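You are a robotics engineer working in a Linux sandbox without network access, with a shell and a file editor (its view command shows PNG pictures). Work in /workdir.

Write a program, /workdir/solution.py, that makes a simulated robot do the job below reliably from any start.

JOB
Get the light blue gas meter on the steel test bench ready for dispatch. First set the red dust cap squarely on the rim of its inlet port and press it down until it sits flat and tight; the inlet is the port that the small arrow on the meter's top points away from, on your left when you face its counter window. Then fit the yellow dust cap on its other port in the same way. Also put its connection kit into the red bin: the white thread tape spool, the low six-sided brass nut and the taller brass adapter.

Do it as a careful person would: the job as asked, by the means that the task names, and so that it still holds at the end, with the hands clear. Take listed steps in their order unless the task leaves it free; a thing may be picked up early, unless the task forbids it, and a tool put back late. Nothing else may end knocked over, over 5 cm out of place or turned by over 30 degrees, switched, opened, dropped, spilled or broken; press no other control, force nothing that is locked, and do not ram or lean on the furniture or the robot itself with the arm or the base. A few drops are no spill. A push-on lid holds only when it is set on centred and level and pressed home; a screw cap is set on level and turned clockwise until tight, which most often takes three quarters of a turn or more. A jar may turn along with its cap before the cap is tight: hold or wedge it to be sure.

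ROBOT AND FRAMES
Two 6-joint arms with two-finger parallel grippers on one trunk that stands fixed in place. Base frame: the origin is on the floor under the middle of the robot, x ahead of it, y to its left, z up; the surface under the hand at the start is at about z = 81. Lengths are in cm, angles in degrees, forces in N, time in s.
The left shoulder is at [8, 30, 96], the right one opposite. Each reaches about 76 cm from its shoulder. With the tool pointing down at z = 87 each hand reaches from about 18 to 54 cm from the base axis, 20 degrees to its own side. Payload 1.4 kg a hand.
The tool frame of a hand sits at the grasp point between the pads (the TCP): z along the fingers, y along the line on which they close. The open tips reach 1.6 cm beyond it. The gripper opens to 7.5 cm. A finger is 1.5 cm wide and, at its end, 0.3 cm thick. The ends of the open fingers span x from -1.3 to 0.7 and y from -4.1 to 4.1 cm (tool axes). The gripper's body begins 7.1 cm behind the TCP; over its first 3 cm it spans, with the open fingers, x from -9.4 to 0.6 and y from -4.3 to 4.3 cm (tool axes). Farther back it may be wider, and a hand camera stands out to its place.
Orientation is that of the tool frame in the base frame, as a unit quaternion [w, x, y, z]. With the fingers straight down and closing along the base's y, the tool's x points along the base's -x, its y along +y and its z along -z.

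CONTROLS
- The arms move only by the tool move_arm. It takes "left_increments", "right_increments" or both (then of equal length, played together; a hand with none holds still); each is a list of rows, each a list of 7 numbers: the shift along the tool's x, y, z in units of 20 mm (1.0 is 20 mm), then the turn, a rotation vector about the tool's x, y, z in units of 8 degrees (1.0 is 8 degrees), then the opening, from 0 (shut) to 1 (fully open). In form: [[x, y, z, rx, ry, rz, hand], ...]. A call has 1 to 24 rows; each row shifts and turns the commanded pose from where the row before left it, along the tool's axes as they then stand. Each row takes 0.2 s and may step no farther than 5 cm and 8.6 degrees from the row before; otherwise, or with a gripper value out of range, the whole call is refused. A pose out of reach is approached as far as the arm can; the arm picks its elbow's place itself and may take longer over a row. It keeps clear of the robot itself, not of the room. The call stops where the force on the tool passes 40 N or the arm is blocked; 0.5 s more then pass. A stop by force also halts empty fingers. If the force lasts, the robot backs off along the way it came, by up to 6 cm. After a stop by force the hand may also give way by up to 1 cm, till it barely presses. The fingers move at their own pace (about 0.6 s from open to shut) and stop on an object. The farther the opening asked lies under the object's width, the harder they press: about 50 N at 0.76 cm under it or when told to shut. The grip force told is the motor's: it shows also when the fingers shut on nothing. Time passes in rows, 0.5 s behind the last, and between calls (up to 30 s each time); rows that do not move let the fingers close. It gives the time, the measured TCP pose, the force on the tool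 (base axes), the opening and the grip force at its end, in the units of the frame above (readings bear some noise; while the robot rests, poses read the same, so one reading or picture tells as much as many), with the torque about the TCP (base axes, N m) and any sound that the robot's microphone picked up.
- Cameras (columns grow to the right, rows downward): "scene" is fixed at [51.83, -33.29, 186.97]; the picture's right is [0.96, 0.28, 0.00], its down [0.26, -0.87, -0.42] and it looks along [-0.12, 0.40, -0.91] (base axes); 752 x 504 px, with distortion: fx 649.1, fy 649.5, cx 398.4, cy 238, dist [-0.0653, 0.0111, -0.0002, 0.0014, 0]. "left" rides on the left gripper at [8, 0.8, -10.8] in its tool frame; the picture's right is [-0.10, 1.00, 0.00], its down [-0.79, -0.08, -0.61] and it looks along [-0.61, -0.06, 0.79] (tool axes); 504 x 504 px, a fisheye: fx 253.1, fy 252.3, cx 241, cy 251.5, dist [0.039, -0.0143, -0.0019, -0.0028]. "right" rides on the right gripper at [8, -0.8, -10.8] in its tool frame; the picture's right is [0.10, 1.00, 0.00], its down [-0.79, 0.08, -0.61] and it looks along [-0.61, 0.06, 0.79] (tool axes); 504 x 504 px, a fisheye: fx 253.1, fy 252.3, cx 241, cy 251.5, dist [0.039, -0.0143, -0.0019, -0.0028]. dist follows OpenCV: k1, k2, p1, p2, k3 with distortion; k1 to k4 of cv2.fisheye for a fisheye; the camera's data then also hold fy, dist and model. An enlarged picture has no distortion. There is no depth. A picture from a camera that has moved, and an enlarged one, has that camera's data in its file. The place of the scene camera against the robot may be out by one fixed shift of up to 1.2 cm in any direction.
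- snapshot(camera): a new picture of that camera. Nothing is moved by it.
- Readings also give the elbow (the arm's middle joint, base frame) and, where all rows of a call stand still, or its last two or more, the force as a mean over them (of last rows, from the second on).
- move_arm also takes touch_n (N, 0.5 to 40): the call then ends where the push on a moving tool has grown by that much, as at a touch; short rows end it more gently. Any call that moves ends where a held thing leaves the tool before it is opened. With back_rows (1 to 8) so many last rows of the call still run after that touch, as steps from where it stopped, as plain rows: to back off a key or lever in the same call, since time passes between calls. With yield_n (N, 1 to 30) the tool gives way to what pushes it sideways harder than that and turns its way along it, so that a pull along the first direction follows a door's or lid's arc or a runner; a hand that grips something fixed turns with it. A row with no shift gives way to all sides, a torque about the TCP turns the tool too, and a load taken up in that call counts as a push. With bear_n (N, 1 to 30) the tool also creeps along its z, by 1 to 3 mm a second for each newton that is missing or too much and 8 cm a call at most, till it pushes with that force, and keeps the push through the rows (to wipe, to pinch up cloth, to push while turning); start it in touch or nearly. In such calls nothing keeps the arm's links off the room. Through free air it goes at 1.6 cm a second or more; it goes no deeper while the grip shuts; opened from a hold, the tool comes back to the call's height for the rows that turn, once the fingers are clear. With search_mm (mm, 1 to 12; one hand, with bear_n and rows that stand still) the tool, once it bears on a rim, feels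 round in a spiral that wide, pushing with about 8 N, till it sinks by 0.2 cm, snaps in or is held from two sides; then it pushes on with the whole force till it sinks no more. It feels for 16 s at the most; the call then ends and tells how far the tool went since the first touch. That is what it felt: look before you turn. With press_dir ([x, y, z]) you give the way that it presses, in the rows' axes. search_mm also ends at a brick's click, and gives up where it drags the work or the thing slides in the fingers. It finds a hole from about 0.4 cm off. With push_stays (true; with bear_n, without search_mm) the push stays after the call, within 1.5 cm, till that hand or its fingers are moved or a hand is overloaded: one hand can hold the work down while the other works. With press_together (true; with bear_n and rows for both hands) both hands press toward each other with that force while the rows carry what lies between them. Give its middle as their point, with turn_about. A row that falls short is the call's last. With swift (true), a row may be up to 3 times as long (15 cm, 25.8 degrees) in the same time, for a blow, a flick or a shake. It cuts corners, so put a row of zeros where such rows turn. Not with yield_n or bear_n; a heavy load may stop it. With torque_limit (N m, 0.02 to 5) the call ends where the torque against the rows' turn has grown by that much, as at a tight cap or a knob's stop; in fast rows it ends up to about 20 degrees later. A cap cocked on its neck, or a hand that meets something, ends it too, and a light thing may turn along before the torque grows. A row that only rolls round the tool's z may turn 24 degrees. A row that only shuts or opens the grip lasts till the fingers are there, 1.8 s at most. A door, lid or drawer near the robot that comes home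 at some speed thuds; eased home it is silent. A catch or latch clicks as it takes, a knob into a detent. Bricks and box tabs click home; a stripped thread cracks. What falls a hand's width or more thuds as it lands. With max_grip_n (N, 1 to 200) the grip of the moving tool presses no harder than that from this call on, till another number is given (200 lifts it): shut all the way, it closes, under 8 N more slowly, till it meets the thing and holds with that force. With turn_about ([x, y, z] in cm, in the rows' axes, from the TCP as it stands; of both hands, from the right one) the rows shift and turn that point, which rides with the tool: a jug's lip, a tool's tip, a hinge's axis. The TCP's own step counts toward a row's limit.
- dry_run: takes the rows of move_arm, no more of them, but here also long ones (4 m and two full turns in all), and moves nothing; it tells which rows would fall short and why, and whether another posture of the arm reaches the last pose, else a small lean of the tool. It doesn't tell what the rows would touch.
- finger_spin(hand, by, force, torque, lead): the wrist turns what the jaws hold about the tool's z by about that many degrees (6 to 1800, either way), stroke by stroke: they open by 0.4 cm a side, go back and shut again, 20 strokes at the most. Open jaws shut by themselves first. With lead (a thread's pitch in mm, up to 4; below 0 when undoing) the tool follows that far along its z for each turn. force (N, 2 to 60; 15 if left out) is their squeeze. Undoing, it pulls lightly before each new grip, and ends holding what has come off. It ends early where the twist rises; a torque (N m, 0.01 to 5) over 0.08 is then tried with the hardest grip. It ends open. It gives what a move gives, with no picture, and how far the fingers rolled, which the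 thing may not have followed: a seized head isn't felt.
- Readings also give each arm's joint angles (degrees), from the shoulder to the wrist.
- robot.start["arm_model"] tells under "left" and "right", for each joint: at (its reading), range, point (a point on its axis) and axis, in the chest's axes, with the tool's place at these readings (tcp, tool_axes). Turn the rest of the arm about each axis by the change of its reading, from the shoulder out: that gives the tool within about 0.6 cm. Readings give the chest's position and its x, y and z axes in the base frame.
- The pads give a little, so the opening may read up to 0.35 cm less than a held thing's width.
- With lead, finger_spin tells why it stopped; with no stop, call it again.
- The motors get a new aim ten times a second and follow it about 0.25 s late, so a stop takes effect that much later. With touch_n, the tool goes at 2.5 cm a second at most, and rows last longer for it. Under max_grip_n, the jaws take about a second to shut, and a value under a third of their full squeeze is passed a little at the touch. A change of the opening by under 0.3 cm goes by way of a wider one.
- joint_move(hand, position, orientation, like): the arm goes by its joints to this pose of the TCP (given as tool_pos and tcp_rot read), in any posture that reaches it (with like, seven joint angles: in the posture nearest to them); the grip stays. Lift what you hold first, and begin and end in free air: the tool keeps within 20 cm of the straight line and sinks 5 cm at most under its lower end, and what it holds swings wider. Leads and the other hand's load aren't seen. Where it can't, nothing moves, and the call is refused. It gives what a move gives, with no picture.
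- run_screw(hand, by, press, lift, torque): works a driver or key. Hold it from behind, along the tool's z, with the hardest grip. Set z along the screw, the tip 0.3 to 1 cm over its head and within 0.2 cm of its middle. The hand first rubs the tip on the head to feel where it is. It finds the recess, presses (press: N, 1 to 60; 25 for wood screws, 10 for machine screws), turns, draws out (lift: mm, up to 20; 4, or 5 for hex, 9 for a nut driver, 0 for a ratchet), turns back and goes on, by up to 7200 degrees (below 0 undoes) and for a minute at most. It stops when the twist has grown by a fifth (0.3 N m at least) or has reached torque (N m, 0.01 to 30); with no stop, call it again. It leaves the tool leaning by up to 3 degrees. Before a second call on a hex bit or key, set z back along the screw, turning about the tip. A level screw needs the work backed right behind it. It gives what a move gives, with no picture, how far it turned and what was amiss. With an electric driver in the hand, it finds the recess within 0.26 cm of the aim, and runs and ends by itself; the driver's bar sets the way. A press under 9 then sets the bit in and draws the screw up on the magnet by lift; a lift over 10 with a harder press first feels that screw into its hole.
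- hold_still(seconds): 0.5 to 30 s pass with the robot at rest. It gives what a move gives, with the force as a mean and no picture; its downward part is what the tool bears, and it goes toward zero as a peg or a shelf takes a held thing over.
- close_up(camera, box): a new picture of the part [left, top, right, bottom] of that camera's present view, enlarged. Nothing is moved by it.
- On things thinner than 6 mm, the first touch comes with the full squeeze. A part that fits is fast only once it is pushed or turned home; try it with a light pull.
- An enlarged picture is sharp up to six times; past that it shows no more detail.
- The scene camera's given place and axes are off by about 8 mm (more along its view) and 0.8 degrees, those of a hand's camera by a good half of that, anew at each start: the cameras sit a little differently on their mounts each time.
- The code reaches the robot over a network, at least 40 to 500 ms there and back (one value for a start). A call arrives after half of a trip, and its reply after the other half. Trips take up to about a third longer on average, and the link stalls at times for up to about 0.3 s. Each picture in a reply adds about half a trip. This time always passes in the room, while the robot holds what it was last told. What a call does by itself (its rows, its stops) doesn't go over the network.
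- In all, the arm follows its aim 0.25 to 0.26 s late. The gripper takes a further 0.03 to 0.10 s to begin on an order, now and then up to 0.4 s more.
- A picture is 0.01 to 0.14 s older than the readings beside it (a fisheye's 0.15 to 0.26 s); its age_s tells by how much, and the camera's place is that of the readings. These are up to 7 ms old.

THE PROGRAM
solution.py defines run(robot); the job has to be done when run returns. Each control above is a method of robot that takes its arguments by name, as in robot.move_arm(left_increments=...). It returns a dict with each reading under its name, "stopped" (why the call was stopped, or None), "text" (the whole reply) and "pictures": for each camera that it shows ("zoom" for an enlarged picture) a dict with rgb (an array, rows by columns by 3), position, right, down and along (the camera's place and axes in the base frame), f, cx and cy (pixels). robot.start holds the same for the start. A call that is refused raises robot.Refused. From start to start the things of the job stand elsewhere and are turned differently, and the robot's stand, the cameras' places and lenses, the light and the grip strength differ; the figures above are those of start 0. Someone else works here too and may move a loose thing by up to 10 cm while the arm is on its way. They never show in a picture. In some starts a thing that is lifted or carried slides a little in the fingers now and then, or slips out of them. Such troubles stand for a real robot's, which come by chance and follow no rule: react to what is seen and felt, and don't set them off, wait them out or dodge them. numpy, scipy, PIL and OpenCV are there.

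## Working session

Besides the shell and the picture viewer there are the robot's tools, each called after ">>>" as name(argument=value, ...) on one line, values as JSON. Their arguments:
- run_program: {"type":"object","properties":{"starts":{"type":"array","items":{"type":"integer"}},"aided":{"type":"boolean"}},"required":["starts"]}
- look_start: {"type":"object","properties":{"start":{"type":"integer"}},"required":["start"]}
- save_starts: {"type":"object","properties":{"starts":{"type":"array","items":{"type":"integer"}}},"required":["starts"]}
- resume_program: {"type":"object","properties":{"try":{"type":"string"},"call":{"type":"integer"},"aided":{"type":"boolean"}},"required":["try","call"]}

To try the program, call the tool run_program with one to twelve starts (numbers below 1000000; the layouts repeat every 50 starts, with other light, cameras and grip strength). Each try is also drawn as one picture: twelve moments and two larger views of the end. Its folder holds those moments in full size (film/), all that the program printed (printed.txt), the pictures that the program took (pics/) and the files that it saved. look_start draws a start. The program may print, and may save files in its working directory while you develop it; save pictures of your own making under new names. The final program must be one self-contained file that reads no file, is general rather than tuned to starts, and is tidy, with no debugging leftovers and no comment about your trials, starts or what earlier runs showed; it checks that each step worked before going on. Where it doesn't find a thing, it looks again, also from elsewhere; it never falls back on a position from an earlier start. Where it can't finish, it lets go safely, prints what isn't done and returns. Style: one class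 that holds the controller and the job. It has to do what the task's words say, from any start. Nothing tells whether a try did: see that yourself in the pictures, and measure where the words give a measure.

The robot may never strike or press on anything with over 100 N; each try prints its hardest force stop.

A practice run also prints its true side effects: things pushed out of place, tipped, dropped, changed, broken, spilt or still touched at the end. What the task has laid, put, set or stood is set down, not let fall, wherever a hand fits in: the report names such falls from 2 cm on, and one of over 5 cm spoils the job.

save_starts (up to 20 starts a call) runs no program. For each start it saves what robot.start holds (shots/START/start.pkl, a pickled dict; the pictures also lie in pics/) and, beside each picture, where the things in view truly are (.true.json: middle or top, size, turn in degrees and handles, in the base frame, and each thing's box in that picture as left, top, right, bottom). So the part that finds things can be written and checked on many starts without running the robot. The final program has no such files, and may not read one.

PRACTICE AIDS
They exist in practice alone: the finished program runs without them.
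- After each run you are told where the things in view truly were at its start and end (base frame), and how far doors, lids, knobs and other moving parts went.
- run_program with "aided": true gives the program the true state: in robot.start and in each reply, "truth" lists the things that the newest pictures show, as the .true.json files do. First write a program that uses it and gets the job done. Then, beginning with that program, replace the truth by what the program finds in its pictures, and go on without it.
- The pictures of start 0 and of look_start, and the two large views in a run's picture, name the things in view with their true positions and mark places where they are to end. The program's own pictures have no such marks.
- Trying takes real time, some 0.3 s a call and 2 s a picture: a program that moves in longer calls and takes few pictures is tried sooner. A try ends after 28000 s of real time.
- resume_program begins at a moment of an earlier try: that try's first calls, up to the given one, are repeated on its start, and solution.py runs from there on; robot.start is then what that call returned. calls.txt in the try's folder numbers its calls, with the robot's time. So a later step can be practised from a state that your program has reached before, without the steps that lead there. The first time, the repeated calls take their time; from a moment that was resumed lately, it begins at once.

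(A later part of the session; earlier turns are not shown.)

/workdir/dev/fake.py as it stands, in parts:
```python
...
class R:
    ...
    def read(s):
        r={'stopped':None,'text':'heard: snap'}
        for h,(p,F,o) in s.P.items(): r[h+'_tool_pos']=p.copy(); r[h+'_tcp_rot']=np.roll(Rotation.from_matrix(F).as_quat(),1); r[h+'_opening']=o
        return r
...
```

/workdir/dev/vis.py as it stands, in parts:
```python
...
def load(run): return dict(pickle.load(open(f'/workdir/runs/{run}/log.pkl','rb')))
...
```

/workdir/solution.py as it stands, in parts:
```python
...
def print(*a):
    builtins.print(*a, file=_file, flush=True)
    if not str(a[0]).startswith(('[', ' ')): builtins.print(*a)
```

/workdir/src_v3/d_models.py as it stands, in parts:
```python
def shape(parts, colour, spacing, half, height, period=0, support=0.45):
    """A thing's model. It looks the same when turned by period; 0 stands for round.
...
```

```bash
cd /workdir && cat src/c_shapes.py src/d_models.py src/e_fit.py src/e_spot.py
```

```text
# ---------------------------------------------------------------- shapes of the things

def part(corners, profile, coloured=slice(None), at=(0, 0), ceiling=np.inf):
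    """A solid whose level sections are scaled copies of a convex polygon.

    The profile lists (scale, height) from the bottom outward, up the outside and inward over the top;
    coloured picks those of its segments that have the thing's colour; ceiling cuts corners short.
    """
    corners, profile = np.array(corners, float), np.array(profile, float)
    rings = np.dstack([profile[:, None, :1] * corners + at, np.minimum(np.repeat(profile[:, 1:], len(corners), 1), ceiling)])
    following = np.roll(rings, -1, 1)
    sides = np.roll(corners, -1, 0) - corners
    normals = unit(np.cross(np.c_[sides, np.zeros(len(sides))], rings[1:] + following[1:] - rings[:-1] - following[:-1]))
    walls = sides[:, ::-1] * [1, -1]
    colours = np.zeros(len(profile) - 1)
    colours[coloured] = 1
    grain = np.array([profile[:, 0].max(), profile[:, 1].max()]) / 200
    section = cv2.fillPoly(np.zeros((206, 206), np.uint8), [np.rint(profile / grain + 2).astype(np.int32)], 1)
    section[:, :3] = section[:, 3:4]
    return SimpleNamespace(rings=rings, normals=normals, colours=colours, at=np.array(at), grain=grain,
                           middles=(rings[1:] + following[1:] + rings[:-1] + following[:-1]) / 4,
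                           walls=walls / np.sum(walls * corners, 1, keepdims=True),
                           section=cv2.erode(section, np.ones((5, 5), np.uint8)))


def polygon(sides):
    angles = np.arange(sides) * 2 * np.pi / sides
    return np.c_[np.cos(angles), np.sin(angles)]


def outline(parts, eye, spacing):
    """Points on the edges that show from eye, all in the thing's own frame.

    Returns the points, the edges' directions, a point on the face beside each, and by how much
    more that face has the thing's colour than what lies across the edge.
    """
    edges = []
    for solid in parts:
        rings, normals, middles = solid.rings, solid.normals, solid.middles
        facing = np.sum(normals * (eye - middles), -1) > 0
        colours = solid.colours[:, None] * facing
        faces = np.dstack([facing, colours, normals, middles])
        level = rings[1:-1], np.roll(rings, -1, 1)[1:-1], faces[:-1], faces[1:]
        upright = rings[:-1], rings[1:], np.roll(faces, 1, 1), faces
        for start, end, one, other in (level, upright):
            crease = (np.sum(one[..., 2:5] * other[..., 2:5], -1) < 0.75) | (one[..., 1] != other[..., 1])
            shown = (one[..., 0] != other[..., 0]) | (crease & (one[..., 0] > 0))
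            beside = np.where(one[..., :1] > 0, one[..., 5:], other[..., 5:])
            contrast = (one[..., 1] - other[..., 1]) * np.where(one[..., 0] > 0, 1, -1)
            edges.append(np.dstack([start, end - start, beside, contrast])[shown])
    edges = np.vstack(edges)
    ends = np.cumsum(length(edges[:, 3:6]))
    marks = np.arange(spacing / 2, ends[-1], spacing)
    index = np.searchsorted(ends, marks)
    edges = edges[index]
    directions = unit(edges[:, 3:6])
    points = edges[:, :3] + edges[:, 3:6] - directions * (ends[index] - marks)[:, None]
    depth = length(np.ptp(points, axis=0))
    rays = points[:, None] + unit(eye - points)[:, None] * np.linspace(0.02, 1, 100)[:, None] ** 1.3 * depth
    seen = np.ones(len(points), bool)
    for solid in parts:
        scale = ((rays[..., :2] - solid.at) @ solid.walls.T).max(-1)
        cells = np.clip(np.rint(np.dstack([scale, rays[..., 2]]) / solid.grain + 2), 0, 205).astype(int)
        seen &= ~solid.section[cells[..., 1], cells[..., 0]].any(1)
    return points[seen], directions[seen], edges[seen, 6:9], edges[seen, 9]


def shape(parts, colour, spacing, half, height, period=0, support=0.45):
    """A thing's model. It looks the same when turned by period; 0 stands for round.

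    Support is the share of its outline that must lie on edges of a picture for it to count as seen.
    """
    return SimpleNamespace(parts=parts, colour=colour, spacing=spacing, half=half, height=height, period=period,
                           support=support)


def port_part(x, threaded=False):
    """A port from the meter's top to its rim: blue boss and neck, then the steel thread."""
    crests = [ring for z in np.linspace(1.88, 3.35, 7) for ring in ((1.48, z - 0.08), (1.66, z))]
    profile = [(0, 0), (2.39, 0), (2.06, 0.61), (1.7, 0.82), (1.7, 1.67), *(crests if threaded else []),
               (1.61, 3.5), (1.21, 3.5), (1.21, 2.0)]
    return part(polygon(14)[:, ::-1] * [-1, 1], np.array(profile) * 0.98, coloured=slice(4), at=(x, 0))


def cap_part(z=0.0, **options):
    profile = np.array([(0, 0), (2.15, 0), (2.15, 1.43), (2.1, 1.55), (1.98, 1.6), (0, 1.6)])
    return part(polygon(48), profile + [0, z], **options)


def bin_part():
    """A tapered tray with rounded corners, whose wall is cut down to a lip at the -y end."""
    side = np.array([(4.6, -7.9), (4.7, -7.9), (5.2, -7.9), (5.54, -7.76), (5.68, -7.4),
                     (5.68, 7.4), (5.54, 7.76), (5.2, 7.9)])
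    corners = np.vstack([side, side[::-1] * [-1, 1]])
    return part(corners, [(0, 0), (0.957, 0), (1, 8), (0.955, 8), (0.912, BIN_FLOOR), (0, BIN_FLOOR)],
                ceiling=np.where(np.abs(corners[:, 0]) < 4.65, 4.45, 8))


def meter_shape(capped):
    """The meter is known by its two ports, with the caps that are on them."""
    parts = [port_part(x) for x in PORTS.values()]
    parts += [cap_part(RIM - SKIRT, coloured=slice(0), at=(PORTS[port], 0)) for port in capped]
    return shape(parts, 'blue', 0.35, (10, 7), 3.5, 360 if len(capped) == 1 else 180, support=0.55)


SHAPES = {
    'red cap': shape([cap_part()], 'red', 0.2, (2.15, 2.15), 1.6),
    'yellow cap': shape([cap_part()], 'yellow', 0.2, (2.15, 2.15), 1.6),
    'tape': shape([part(polygon(32), [(1.15, 0), (2.68, 0), (2.68, 0.2), (2.4, 0.2), (2.4, 1.3), (2.68, 1.3),
                                      (2.68, 1.5), (1.15, 1.5), (1.15, 0)])], 'white', 0.25, (2.7, 2.7), 1.5),
    'nut': shape([part(polygon(6), [(1.6, 0), (2.2, 0), (2.2, 1.7), (2.1, 1.8), (1.6, 1.8), (1.6, 0)])],
                 'yellow', 0.2, (2.2, 2.2), 1.8, 60),
    'adapter': shape([part(polygon(16), [(0, 0), (1.48, 0), (1.48, 1.58), (0, 1.58)]),
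                      part(polygon(6), [(0, 1.58), (2.0, 1.58), (2.0, 2.33), (1.8, 2.48), (0, 2.48)]),
                      part(polygon(16), [(0, 2.48), (1.03, 2.48), (1.03, 4.0), (0.8, 4.0), (0.8, 2.48)])],
                     'yellow', 0.2, (2.0, 2.0), 4.0, 60),
    'bin': shape([bin_part()], 'red', 0.7, (6, 8), 8, 360, support=0.35),
    'meter': meter_shape([]),
    'port': shape([port_part(0, threaded=True)], 'blue', 0.12, (2.4, 2.4), 3.5, support=0.4),
}

# ---------------------------------------------------------------- fitting shapes to pictures

def drawn(view, shape, origin, axes):
    """A shape's outline at a pose: points, their pixels, normals toward the face beside them, contrasts."""
    points, directions, beside, contrast = outline(shape.parts, (view.eye - origin) @ axes, shape.spacing)
    points = points @ axes.T + origin
    pixels = project(view, points)
    normals = unit(project(view, points + 0.05 * directions @ axes.T) - pixels)[:, ::-1] * [1, -1]
    toward = np.sum(normals * (project(view, beside @ axes.T + origin) - pixels), -1)
    return points, pixels, normals * np.where(toward < 0, -1, 1)[:, None], contrast


def slopes(view, colour, blur):
    """Gradients of the three channels and of the colour's tint, as two images of four channels."""
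    smooth = cv2.GaussianBlur(view.rgb, (0, 0), blur)
    image = np.dstack([np.sqrt(smooth + 10), cv2.GaussianBlur(tint(view.rgb, colour), (0, 0), blur)])
    return [cv2.Sobel(image, cv2.CV_32F, *order) * blur / 8 for order in ((1, 0), (0, 1))]


def edge_strength(dx, dy, normal_x, normal_y):
    """Strength of an edge across a normal, from 0 to 1, and the signed rise of the tint along it."""
    across, along = dx * normal_x + dy * normal_y, dx * normal_y - dy * normal_x
    plain = np.maximum(length(across[..., :3]) - 1.5 * length(along[..., :3]) - 0.03, 0)
    rise = np.sign(across[..., 3]) * np.maximum(np.abs(across[..., 3]) - np.abs(along[..., 3]), 0)
    return plain / (plain + 0.25), rise / (np.abs(rise) + 0.15)


def search(view, shape, poses, reach):
    """Slide the outline of each pose over the picture by up to reach cm; returns the moved poses, best first."""
    distance = length(poses[0][0] - view.eye)
    step = max(1.0, view.focal[0] / distance * shape.spacing * 0.3)
    small = [cv2.resize(image, None, fx=1 / step, fy=1 / step, interpolation=cv2.INTER_AREA)
             for image in slopes(view, shape.colour, 0.7 * step)]
    span = min(int(reach * view.focal[0] / distance / step) + 1, max(small[0].shape) // 2)
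    maps = [[np.pad(layer, 2 * span) for layer in edge_strength(*small, *normal)]
            for normal in polygon(16).astype(np.float32)]
    found = []
    for origin, axes in poses:
        _, pixels, normals, contrast = drawn(view, shape, origin, axes)
        cells = np.rint((pixels + 0.5) / step - 0.5).astype(int) + span
        bins = np.rint(np.arctan2(normals[:, 1], normals[:, 0]) * 8 / np.pi).astype(int) % 16
        total = np.zeros((2 * span + 1,) * 2, np.float32)
        for (u, v), (plain, rise), sign in zip(cells, (maps[b] for b in bins), contrast):
            if 0 <= u < plain.shape[1] - 2 * span and 0 <= v < plain.shape[0] - 2 * span:
                window = np.s_[v:v + 2 * span + 1, u:u + 2 * span + 1]
                total += plain[window] + sign * rise[window] if sign else plain[window]
        _, score, _, peak = cv2.minMaxLoc(total / len(cells))
        ray = sight_line(view, project(view, origin) + (np.array(peak) - span) * step)
        found.append((score, view.eye + ray * length(origin - view.eye), axes))
    return [(origin, axes) for _, origin, axes in sorted(found, key=lambda entry: -entry[0])]


def refine(view, shape, origin, axes, lean):
    """Pull the outline onto the picture's edges. The pose may lean by about lean degrees from where it began.

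    Returns the pose, its covariance (shift, then turn) and the share of the outline that lies on an edge.
    """
    first_origin, first_axes = origin, axes
    scale = view.focal[0] / length(origin - view.eye)
    spread = np.array([2, 2, 2, lean, lean, 8 if shape.period else 0.01])
    for width in (1.0, 0.7, 0.5, 0.35, 0.25, 0.2, 0.2):
        width = max(2.5, width * shape.spacing * scale)
        dx, dy = slopes(view, shape.colour, max(0.8, width / 5))
        points, pixels, normals, contrast = drawn(view, shape, origin, axes)
        offsets = np.linspace(-width, width, 41)
        lines = pixels[:, None] + normals[:, None] * offsets[:, None]
        plain, rise = edge_strength(sample(dx, lines), sample(dy, lines), normals[:, :1, None], normals[:, 1:, None])
        strength = (plain + contrast[:, None] * rise) * inside(view, lines)
        peaks = (strength >= np.roll(strength, 1, 1)) & (strength >= np.roll(strength, -1, 1))
        peaks[:, [0, -1]] = False
        appeal = strength * peaks * np.exp(-0.5 * (offsets / width) ** 2)
        gaps, support = offsets[appeal.argmax(1)], np.clip(appeal.max(1) / 0.4, 0, 1)
        moves = [np.broadcast_to(axis, points.shape) for axis in np.eye(3)]
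        moves += [np.cross(np.radians(axis), points - origin) for axis in axes.T]
        jacobian = np.stack([np.sum((project(view, points + 0.01 * m) - pixels) * normals, 1) * 100 for m in moves], 1)
        drift = np.r_[origin - first_origin, to_vector(first_axes.T @ axes)]
        noise = np.hypot(0.5, 0.02 * scale) * np.sqrt(len(points) / 10)
        change = np.zeros(6)
        for _ in range(6):
            weights = support / (1 + ((gaps - jacobian @ change) / (0.25 * width)) ** 2) / noise ** 2
            covariance = np.linalg.inv(jacobian.T @ (weights[:, None] * jacobian) + np.diag(spread ** -2.0))
            change = covariance @ (jacobian.T @ (weights * gaps) - drift / spread ** 2)
        origin, axes = origin + change[:3], axes @ to_matrix(change[3:])
    hits = support * (np.abs(gaps - jacobian @ change) < 0.5 * width)
    shown = inside(view, pixels)
    return SimpleNamespace(origin=origin, axes=axes, covariance=covariance, shown=shown.mean(),
                           points=points[shown], hits=hits[shown], support=hits.sum() / max(shown.sum(), 1))


def best_fit(view, shape, poses, reach, lean):
    """The best supported of the fits that begin near these poses."""
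    fits = [refine(view, shape, *pose, lean) for pose in search(view, shape, poses, reach)[:3]]
    return max(fits, key=lambda fit: fit.support)


def both_ports(view, shape, fit, lean):
    """Improve a weak fit of the meter by rolling it about the line of sight and by swinging it about either port.

    Its support is then little above the weaker port's.
    """

    def judged(fit):
        ends = (fit.points - fit.origin) @ fit.axes[:, 0] > 0
        fit.support = min(fit.support, *(fit.hits[end].sum() / max(end.sum(), 1) + 0.15 for end in (ends, ~ends)))
        return fit

    def rolled(fit):
        ray = fit.origin - view.eye
        return [(view.eye + ray * r, to_matrix(unit(ray) * roll) @ turn(2, yaw) @ fit.axes)
                for r in (0.93, 1, 1.07) for roll in (-6, -3, 0, 3, 6) for yaw in (-10, -5, 0, 5, 10)], 2.0

    def swung(fit):
        return [(fit.origin + found * fit.axes[:, 0] - wanted * axes[:, 0], axes) for found in PORTS.values()
                for wanted in PORTS.values() for axes in turn(2, np.arange(0, shape.period, 4))], 0.8

    fits = [judged(fit)]
    for vary in (rolled, swung, rolled) if lean > 1 else (swung,):
        if fits[-1].hits.mean() > 0.22 and max(fit.support for fit in fits) < 0.67:
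            start = fits[0] if vary is swung else fits[-1]
            fits.append(judged(best_fit(view, shape, *vary(start), lean)))
    return max(fits, key=lambda fit: fit.support)

# ---------------------------------------------------------------- reading pictures

def blurred(plan, radius):
    return cv2.GaussianBlur(plan, (0, 0), radius / PLAN_CELL)


def spots(view, shape, level, count):
    """Places where a thing whose origin is at this level may stand, the likeliest first."""
    x, y = np.meshgrid(np.arange(28, 88, PLAN_CELL), np.arange(-65, 70, PLAN_CELL))
    pixels = project(view, np.dstack([x, y, np.full_like(x, level + 0.6 * shape.height)]))
    seen = inside(view, pixels)
    plan = sample(view.rgb, pixels)
    radius = min(shape.half)
    if shape.colour == 'white':
        grey = blurred(plan.mean(-1), 0.14)
        slope = cv2.Sobel(grey, cv2.CV_32F, 1, 0) + 1j * cv2.Sobel(grey, cv2.CV_32F, 0, 1)
        doubled = slope ** 2 / (np.abs(slope) ** 2 + 12 ** 2) * seen
        offset = np.add.outer(1j * np.arange(-16, 17), np.arange(-16, 17)) * PLAN_CELL + 1e-6
        rings = sum(np.exp(-0.5 * ((np.abs(offset) - r) / 0.22) ** 2) for r in (radius, 0.43 * radius))
        kernel = rings / rings.sum() * (offset / np.abs(offset)) ** 2
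        score = cv2.filter2D(doubled.real, -1, kernel.real) + cv2.filter2D(doubled.imag, -1, kernel.imag)
    else:
        amount = tint(plan, shape.colour) * seen
        reach = int((length(shape.half) + 1.2) / PLAN_CELL)
        ring = cv2.circle(np.zeros((2 * reach + 1,) * 2, np.uint8), (reach, reach), reach, 1)
        core = blurred(amount, 0.6 * radius)
        score = core * (1 - 0.75 * cv2.dilate(blurred(amount, 0.25 * radius), ring))
    score = np.ascontiguousarray(score * seen)
    places = []
    for _ in range(count):
        _, best, _, (column, row) = cv2.minMaxLoc(score)
        if best < 0.08:
            break
        places.append(np.array([x[row, column], y[row, column], level]))
        cv2.circle(score, (column, row), int(1.6 * radius / PLAN_CELL), 0, -1)
    return places


def arrow_match(view, origin, yaw):
    """How much better the mark 'IN >' on the meter's top reads along yaw than against it."""
    x, y = np.meshgrid(np.arange(-60, 61) / 20, np.arange(-32, 33) / 20)
    grey = sample(view.rgb, project(view, origin + np.dstack([x, y, 0 * x]) @ turn(2, yaw).T)).mean(-1)
    strokes = [[(-1.65, -0.5), (-1.65, 0.5)], [(-1.2, -0.5), (-1.2, 0.5), (-0.35, -0.5), (-0.35, 0.5)],
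               [(0.95, 0.38), (1.75, 0), (0.95, -0.38)]]
    mark = np.full((41, 97), 255, np.uint8)
    cv2.polylines(mark, [np.rint(np.array(stroke) * 20 + [48, 20]).astype(np.int32) for stroke in strokes], False, 0, 3)
    mark = cv2.GaussianBlur(mark.astype(np.float32), (0, 0), 1.5)
    along, against = (cv2.matchTemplate(grey, m.copy(), cv2.TM_CCOEFF_NORMED).max() for m in (mark, mark[::-1, ::-1]))
    return along - against


def arrow_hidden(fit):
    """Whether a port of the fitted meter stands between the camera and the mark on its top."""
    eye = (fit.view.eye - fit.origin) @ fit.axes
    marks = np.array([[-1.8, 0, 0], [1.8, 0, 0]])
    rays = marks + unit(eye - marks) * np.arange(0, 12, 0.3)[:, None, None]
    return distance_to([solid((x, 0), (2.2, 2.2), 0, 3.9, corner=2.2) for x in PORTS.values()], rays).min() < 0.2


def lip_match(view, origin, yaw):
    """Positive if the bin's low lip is at its -y end, going by whether its farther end has a wall above the lip."""
    axes = turn(2, yaw)
    away = np.sign((origin - view.eye) @ axes)
    x, z = np.meshgrid(np.linspace(-1, 3.5, 10), np.linspace(5.8, 7.2, 5))
    wall = origin + (np.dstack([x, np.full_like(x, 7.7), z]) * [*away[:2], 1]) @ axes.T
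    return away[1] * (tint(sample(view.rgb, project(view, wall)), 'red').mean() - 0.5)


def front_edge(view, near):
    """The x of the first long, sharp line across the way from a thing on the bench to the robot; None if none shows."""
    back, across = np.meshgrid(np.arange(0, 32, 0.15), np.arange(-16, 16, 0.4))
    lines = []
    for slant in np.linspace(-0.12, 0.12, 17):
        pixels = project(view, np.dstack([near[0] - back + slant * across, near[1] + across, 0 * back + near[2]]))
        steps = np.abs(cv2.Sobel(np.sqrt(sample(view.rgb, pixels).mean(-1) + 10), cv2.CV_32F, 1, 0))
        sharp = cv2.dilate(steps, np.ones((1, 3))) > 2.0
        seen = inside(view, pixels)
        lines.append((sharp & seen).sum(0) / np.maximum(seen.sum(0), 35))
    found = np.flatnonzero(np.max(lines, 0) > 0.62)
    return near[0] - back[0, found[0]] - 0.3 if len(found) else None


def mount_error(view):
    """Shift that puts a hand camera, given in the tool frame, where the dark outline of the open fingers says it is."""
    corners = np.array([(-2.77, 3.75, -1.5), (-0.46, 3.75, 1.47), (0.65, 3.75, 1.47), (0.65, 4.03, 1.47),
                        (0.65, 4.5, -1.2), (0.65, 4.93, -2.2)])
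    finger = np.linspace(corners[:-1], corners[1:], 9)[1:-1].reshape(-1, 3)
    fingers = np.vstack([finger, finger * [1, -1, 1]])
    grey = view.rgb.mean(-1)
    dark = np.uint8(grey < np.percentile(grey, [15, 55]).mean())
    depth = cv2.distanceTransform(dark, cv2.DIST_L2, 0) - cv2.distanceTransform(1 - dark, cv2.DIST_L2, 0) - dark + 0.5

    def misfit(shift):
        return map_coordinates(depth, project(view, fingers - shift).T[::-1], order=1, mode='nearest')

    shift = np.zeros(3)
    for pixels in (30, 6, 1):
        shift = least_squares(misfit, shift, loss='cauchy', f_scale=pixels, x_scale=0.1).x
    return shift if np.median(np.abs(misfit(shift))) < 2 else None
```

```bash
cd /workdir && python - <<'E'
import pickle,glob,numpy as np
for run in sorted(glob.glob('runs/02[25]_*')+glob.glob('runs/01[678]_*')):
    try: S=pickle.load(open(run+'/servo.pkl','rb'))
    except Exception: continue
    out=[];cur=[]
    for rec in S:
        if len(rec)<9: break
        n,h,a0,j0,p,j1,f,o,held=rec
        if held: cur.append(o) if cur else cur.extend([last,o])
        elif cur: out.append(cur); cur=[]
        last=o
    print(run[5:],' | '.join(f'{c[0]:.2f}>{c[1]:.2f} [{min(c[1:]):.2f},{max(c[1:]):.2f}]' for c in out if c[0]<3 or np.ptp(c)>0.12))
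E
```

```text
017_start3 2.12>2.12 [2.12,2.12]
017_start4 1.96>1.96 [1.96,1.96]
017_start5 2.14>2.14 [2.14,2.14]
017_start6 2.02>2.02 [2.01,2.02]
017_start7 2.12>2.12 [2.12,2.12]
017_start8 1.98>1.98 [1.98,1.98]
018_start10 2.02>2.02 [2.01,2.02]
018_start11 2.05>2.05 [2.04,2.05]
018_start12 2.09>2.09 [2.09,2.09]
018_start13 1.99>1.99 [1.99,1.99]
018_start14 2.11>2.11 [2.11,2.11]
018_start15 1.97>1.97 [1.97,1.97]
018_start3 2.13>2.13 [2.13,2.13]
018_start9 2.04>2.03 [2.03,2.03]
022_start10 2.13>2.13 [2.13,2.13]
022_start15 2.00>2.00 [2.00,2.00]
022_start16 2.08>2.08 [2.08,2.08] | 2.12>2.12 [2.12,2.12]
022_start17 2.07>2.07 [2.06,2.07]
022_start18 1.95>1.95 [1.95,1.95] | 2.06>2.05 [2.05,2.05]
022_start19 2.10>2.10 [2.10,2.10]
022_start9 2.07>2.07 [2.07,2.07]
025_start50 1.98>1.98 [1.98,1.98]
025_start51 1.99>1.99 [1.98,1.99]
025_start52 1.98>1.98 [1.98,1.98]
025_start53 2.12>2.12 [2.09,2.12]
025_start54 1.99>1.99 [1.99,1.99]
025_start55 1.97>1.97 [1.97,1.97]
025_start56 2.03>2.03 [1.98,2.03]
025_start57 2.14>2.23 [2.23,2.23] | 2.91>2.91 [2.91,2.91]
025_start58 2.00>2.00 [1.98,2.00]
025_start60 2.11>2.11 [2.11,2.11]
025_start66 2.09>2.09 [2.09,2.09]
025_start68 1.97>1.97 [1.97,2.00]
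```

```bash
cd /workdir && python - <<'E'
exec(open('/workdir/dev/ed.py').read())
D='/workdir/src/d_models.py'; C='/workdir/src/c_shapes.py'; F='/workdir/src/e_fit.py'; A='/workdir/src/f_arm.py'
s=open(C).read(); print('shape(' in s, 'def shape' in open(D).read())
E
grep -n "GRIP_WIDTH\|GRIP_HEIGHT\|SHAPES\[" src/*.py | cut -c1-170
```

```text
False True
src/a_head.py:32:GRIP_WIDTH = {'red cap': 4.3, 'yellow cap': 4.3, 'tape': 5.4, 'nut': 3.9, 'adapter': 2.2}
src/a_head.py:33:GRIP_HEIGHT = {'red cap': 0.2, 'yellow cap': 0.2, 'tape': 0.2, 'nut': 0.3, 'adapter': 2.7}  # of the fingertips
src/f_arm.py:81:    model = SHAPES[held.name]
src/g_job.py:77:            at, yaw, model, z = thing.origin, thing.yaw, SHAPES[name], thing.origin[2]
src/g_job.py:164:        levers[:, 2] = (frames @ TIP_CORNER)[:, 2] - GRIP_HEIGHT[name]
src/g_job.py:204:        target = self.things[name].origin + UP * SHAPES[name].height / 2
src/g_job.py:445:        fit = best_fit(view, SHAPES[held.name], poses, 1.2, lean=5)
src/g_job.py:455:        rating = self.rate(hand, self.grips(hand, name), origin, GRIP_WIDTH[name] + 2.6, (name, *under), (0, 2.5, 5, 10))
src/g_job.py:474:            self.opening[hand] = min(GRIP_WIDTH[name] + 2.6, FULL_OPENING)
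src/g_job.py:483:        if not GRIP_WIDTH[name] - 0.7 < width < 2 * SHAPES[name].half[0] + 0.3:
src/g_job.py:495:            beneath = [item for item in self.stowed if self.things[item].origin[2] + SHAPES[item].height < origin[2] + 0.2]
src/g_job.py:496:            rating = self.rate(hand, grips, origin, GRIP_WIDTH[name] + 0.8, ('bin', name, *beneath), (0, 2, 5, 10), 1.1)
src/g_job.py:498:            rating.score += np.where(distance_to(walls, passing) > SHAPES[name].half[0] + 0.3, merit, NO_GOOD)
src/g_job.py:504:        radius, places = SHAPES[name].half[0], []
src/g_job.py:508:                gaps = {item: length(at[:2] - [x, y]) - SHAPES[item].half[0] - radius for item, at in self.stowed.items()}
src/g_job.py:509:                tops = [self.stowed[item][2] + SHAPES[item].height for item, gap in gaps.items() if gap < 0.2]
src/g_job.py:515:            places.append((self.stowed['tape'] + UP * SHAPES['tape'].height, -0.7))
src/g_job.py:643:            rating = self.rate(hand, grips, self.things[cap].origin + UP * SHAPES[cap].height, 0.8, (port, cap), (0, 4))
```

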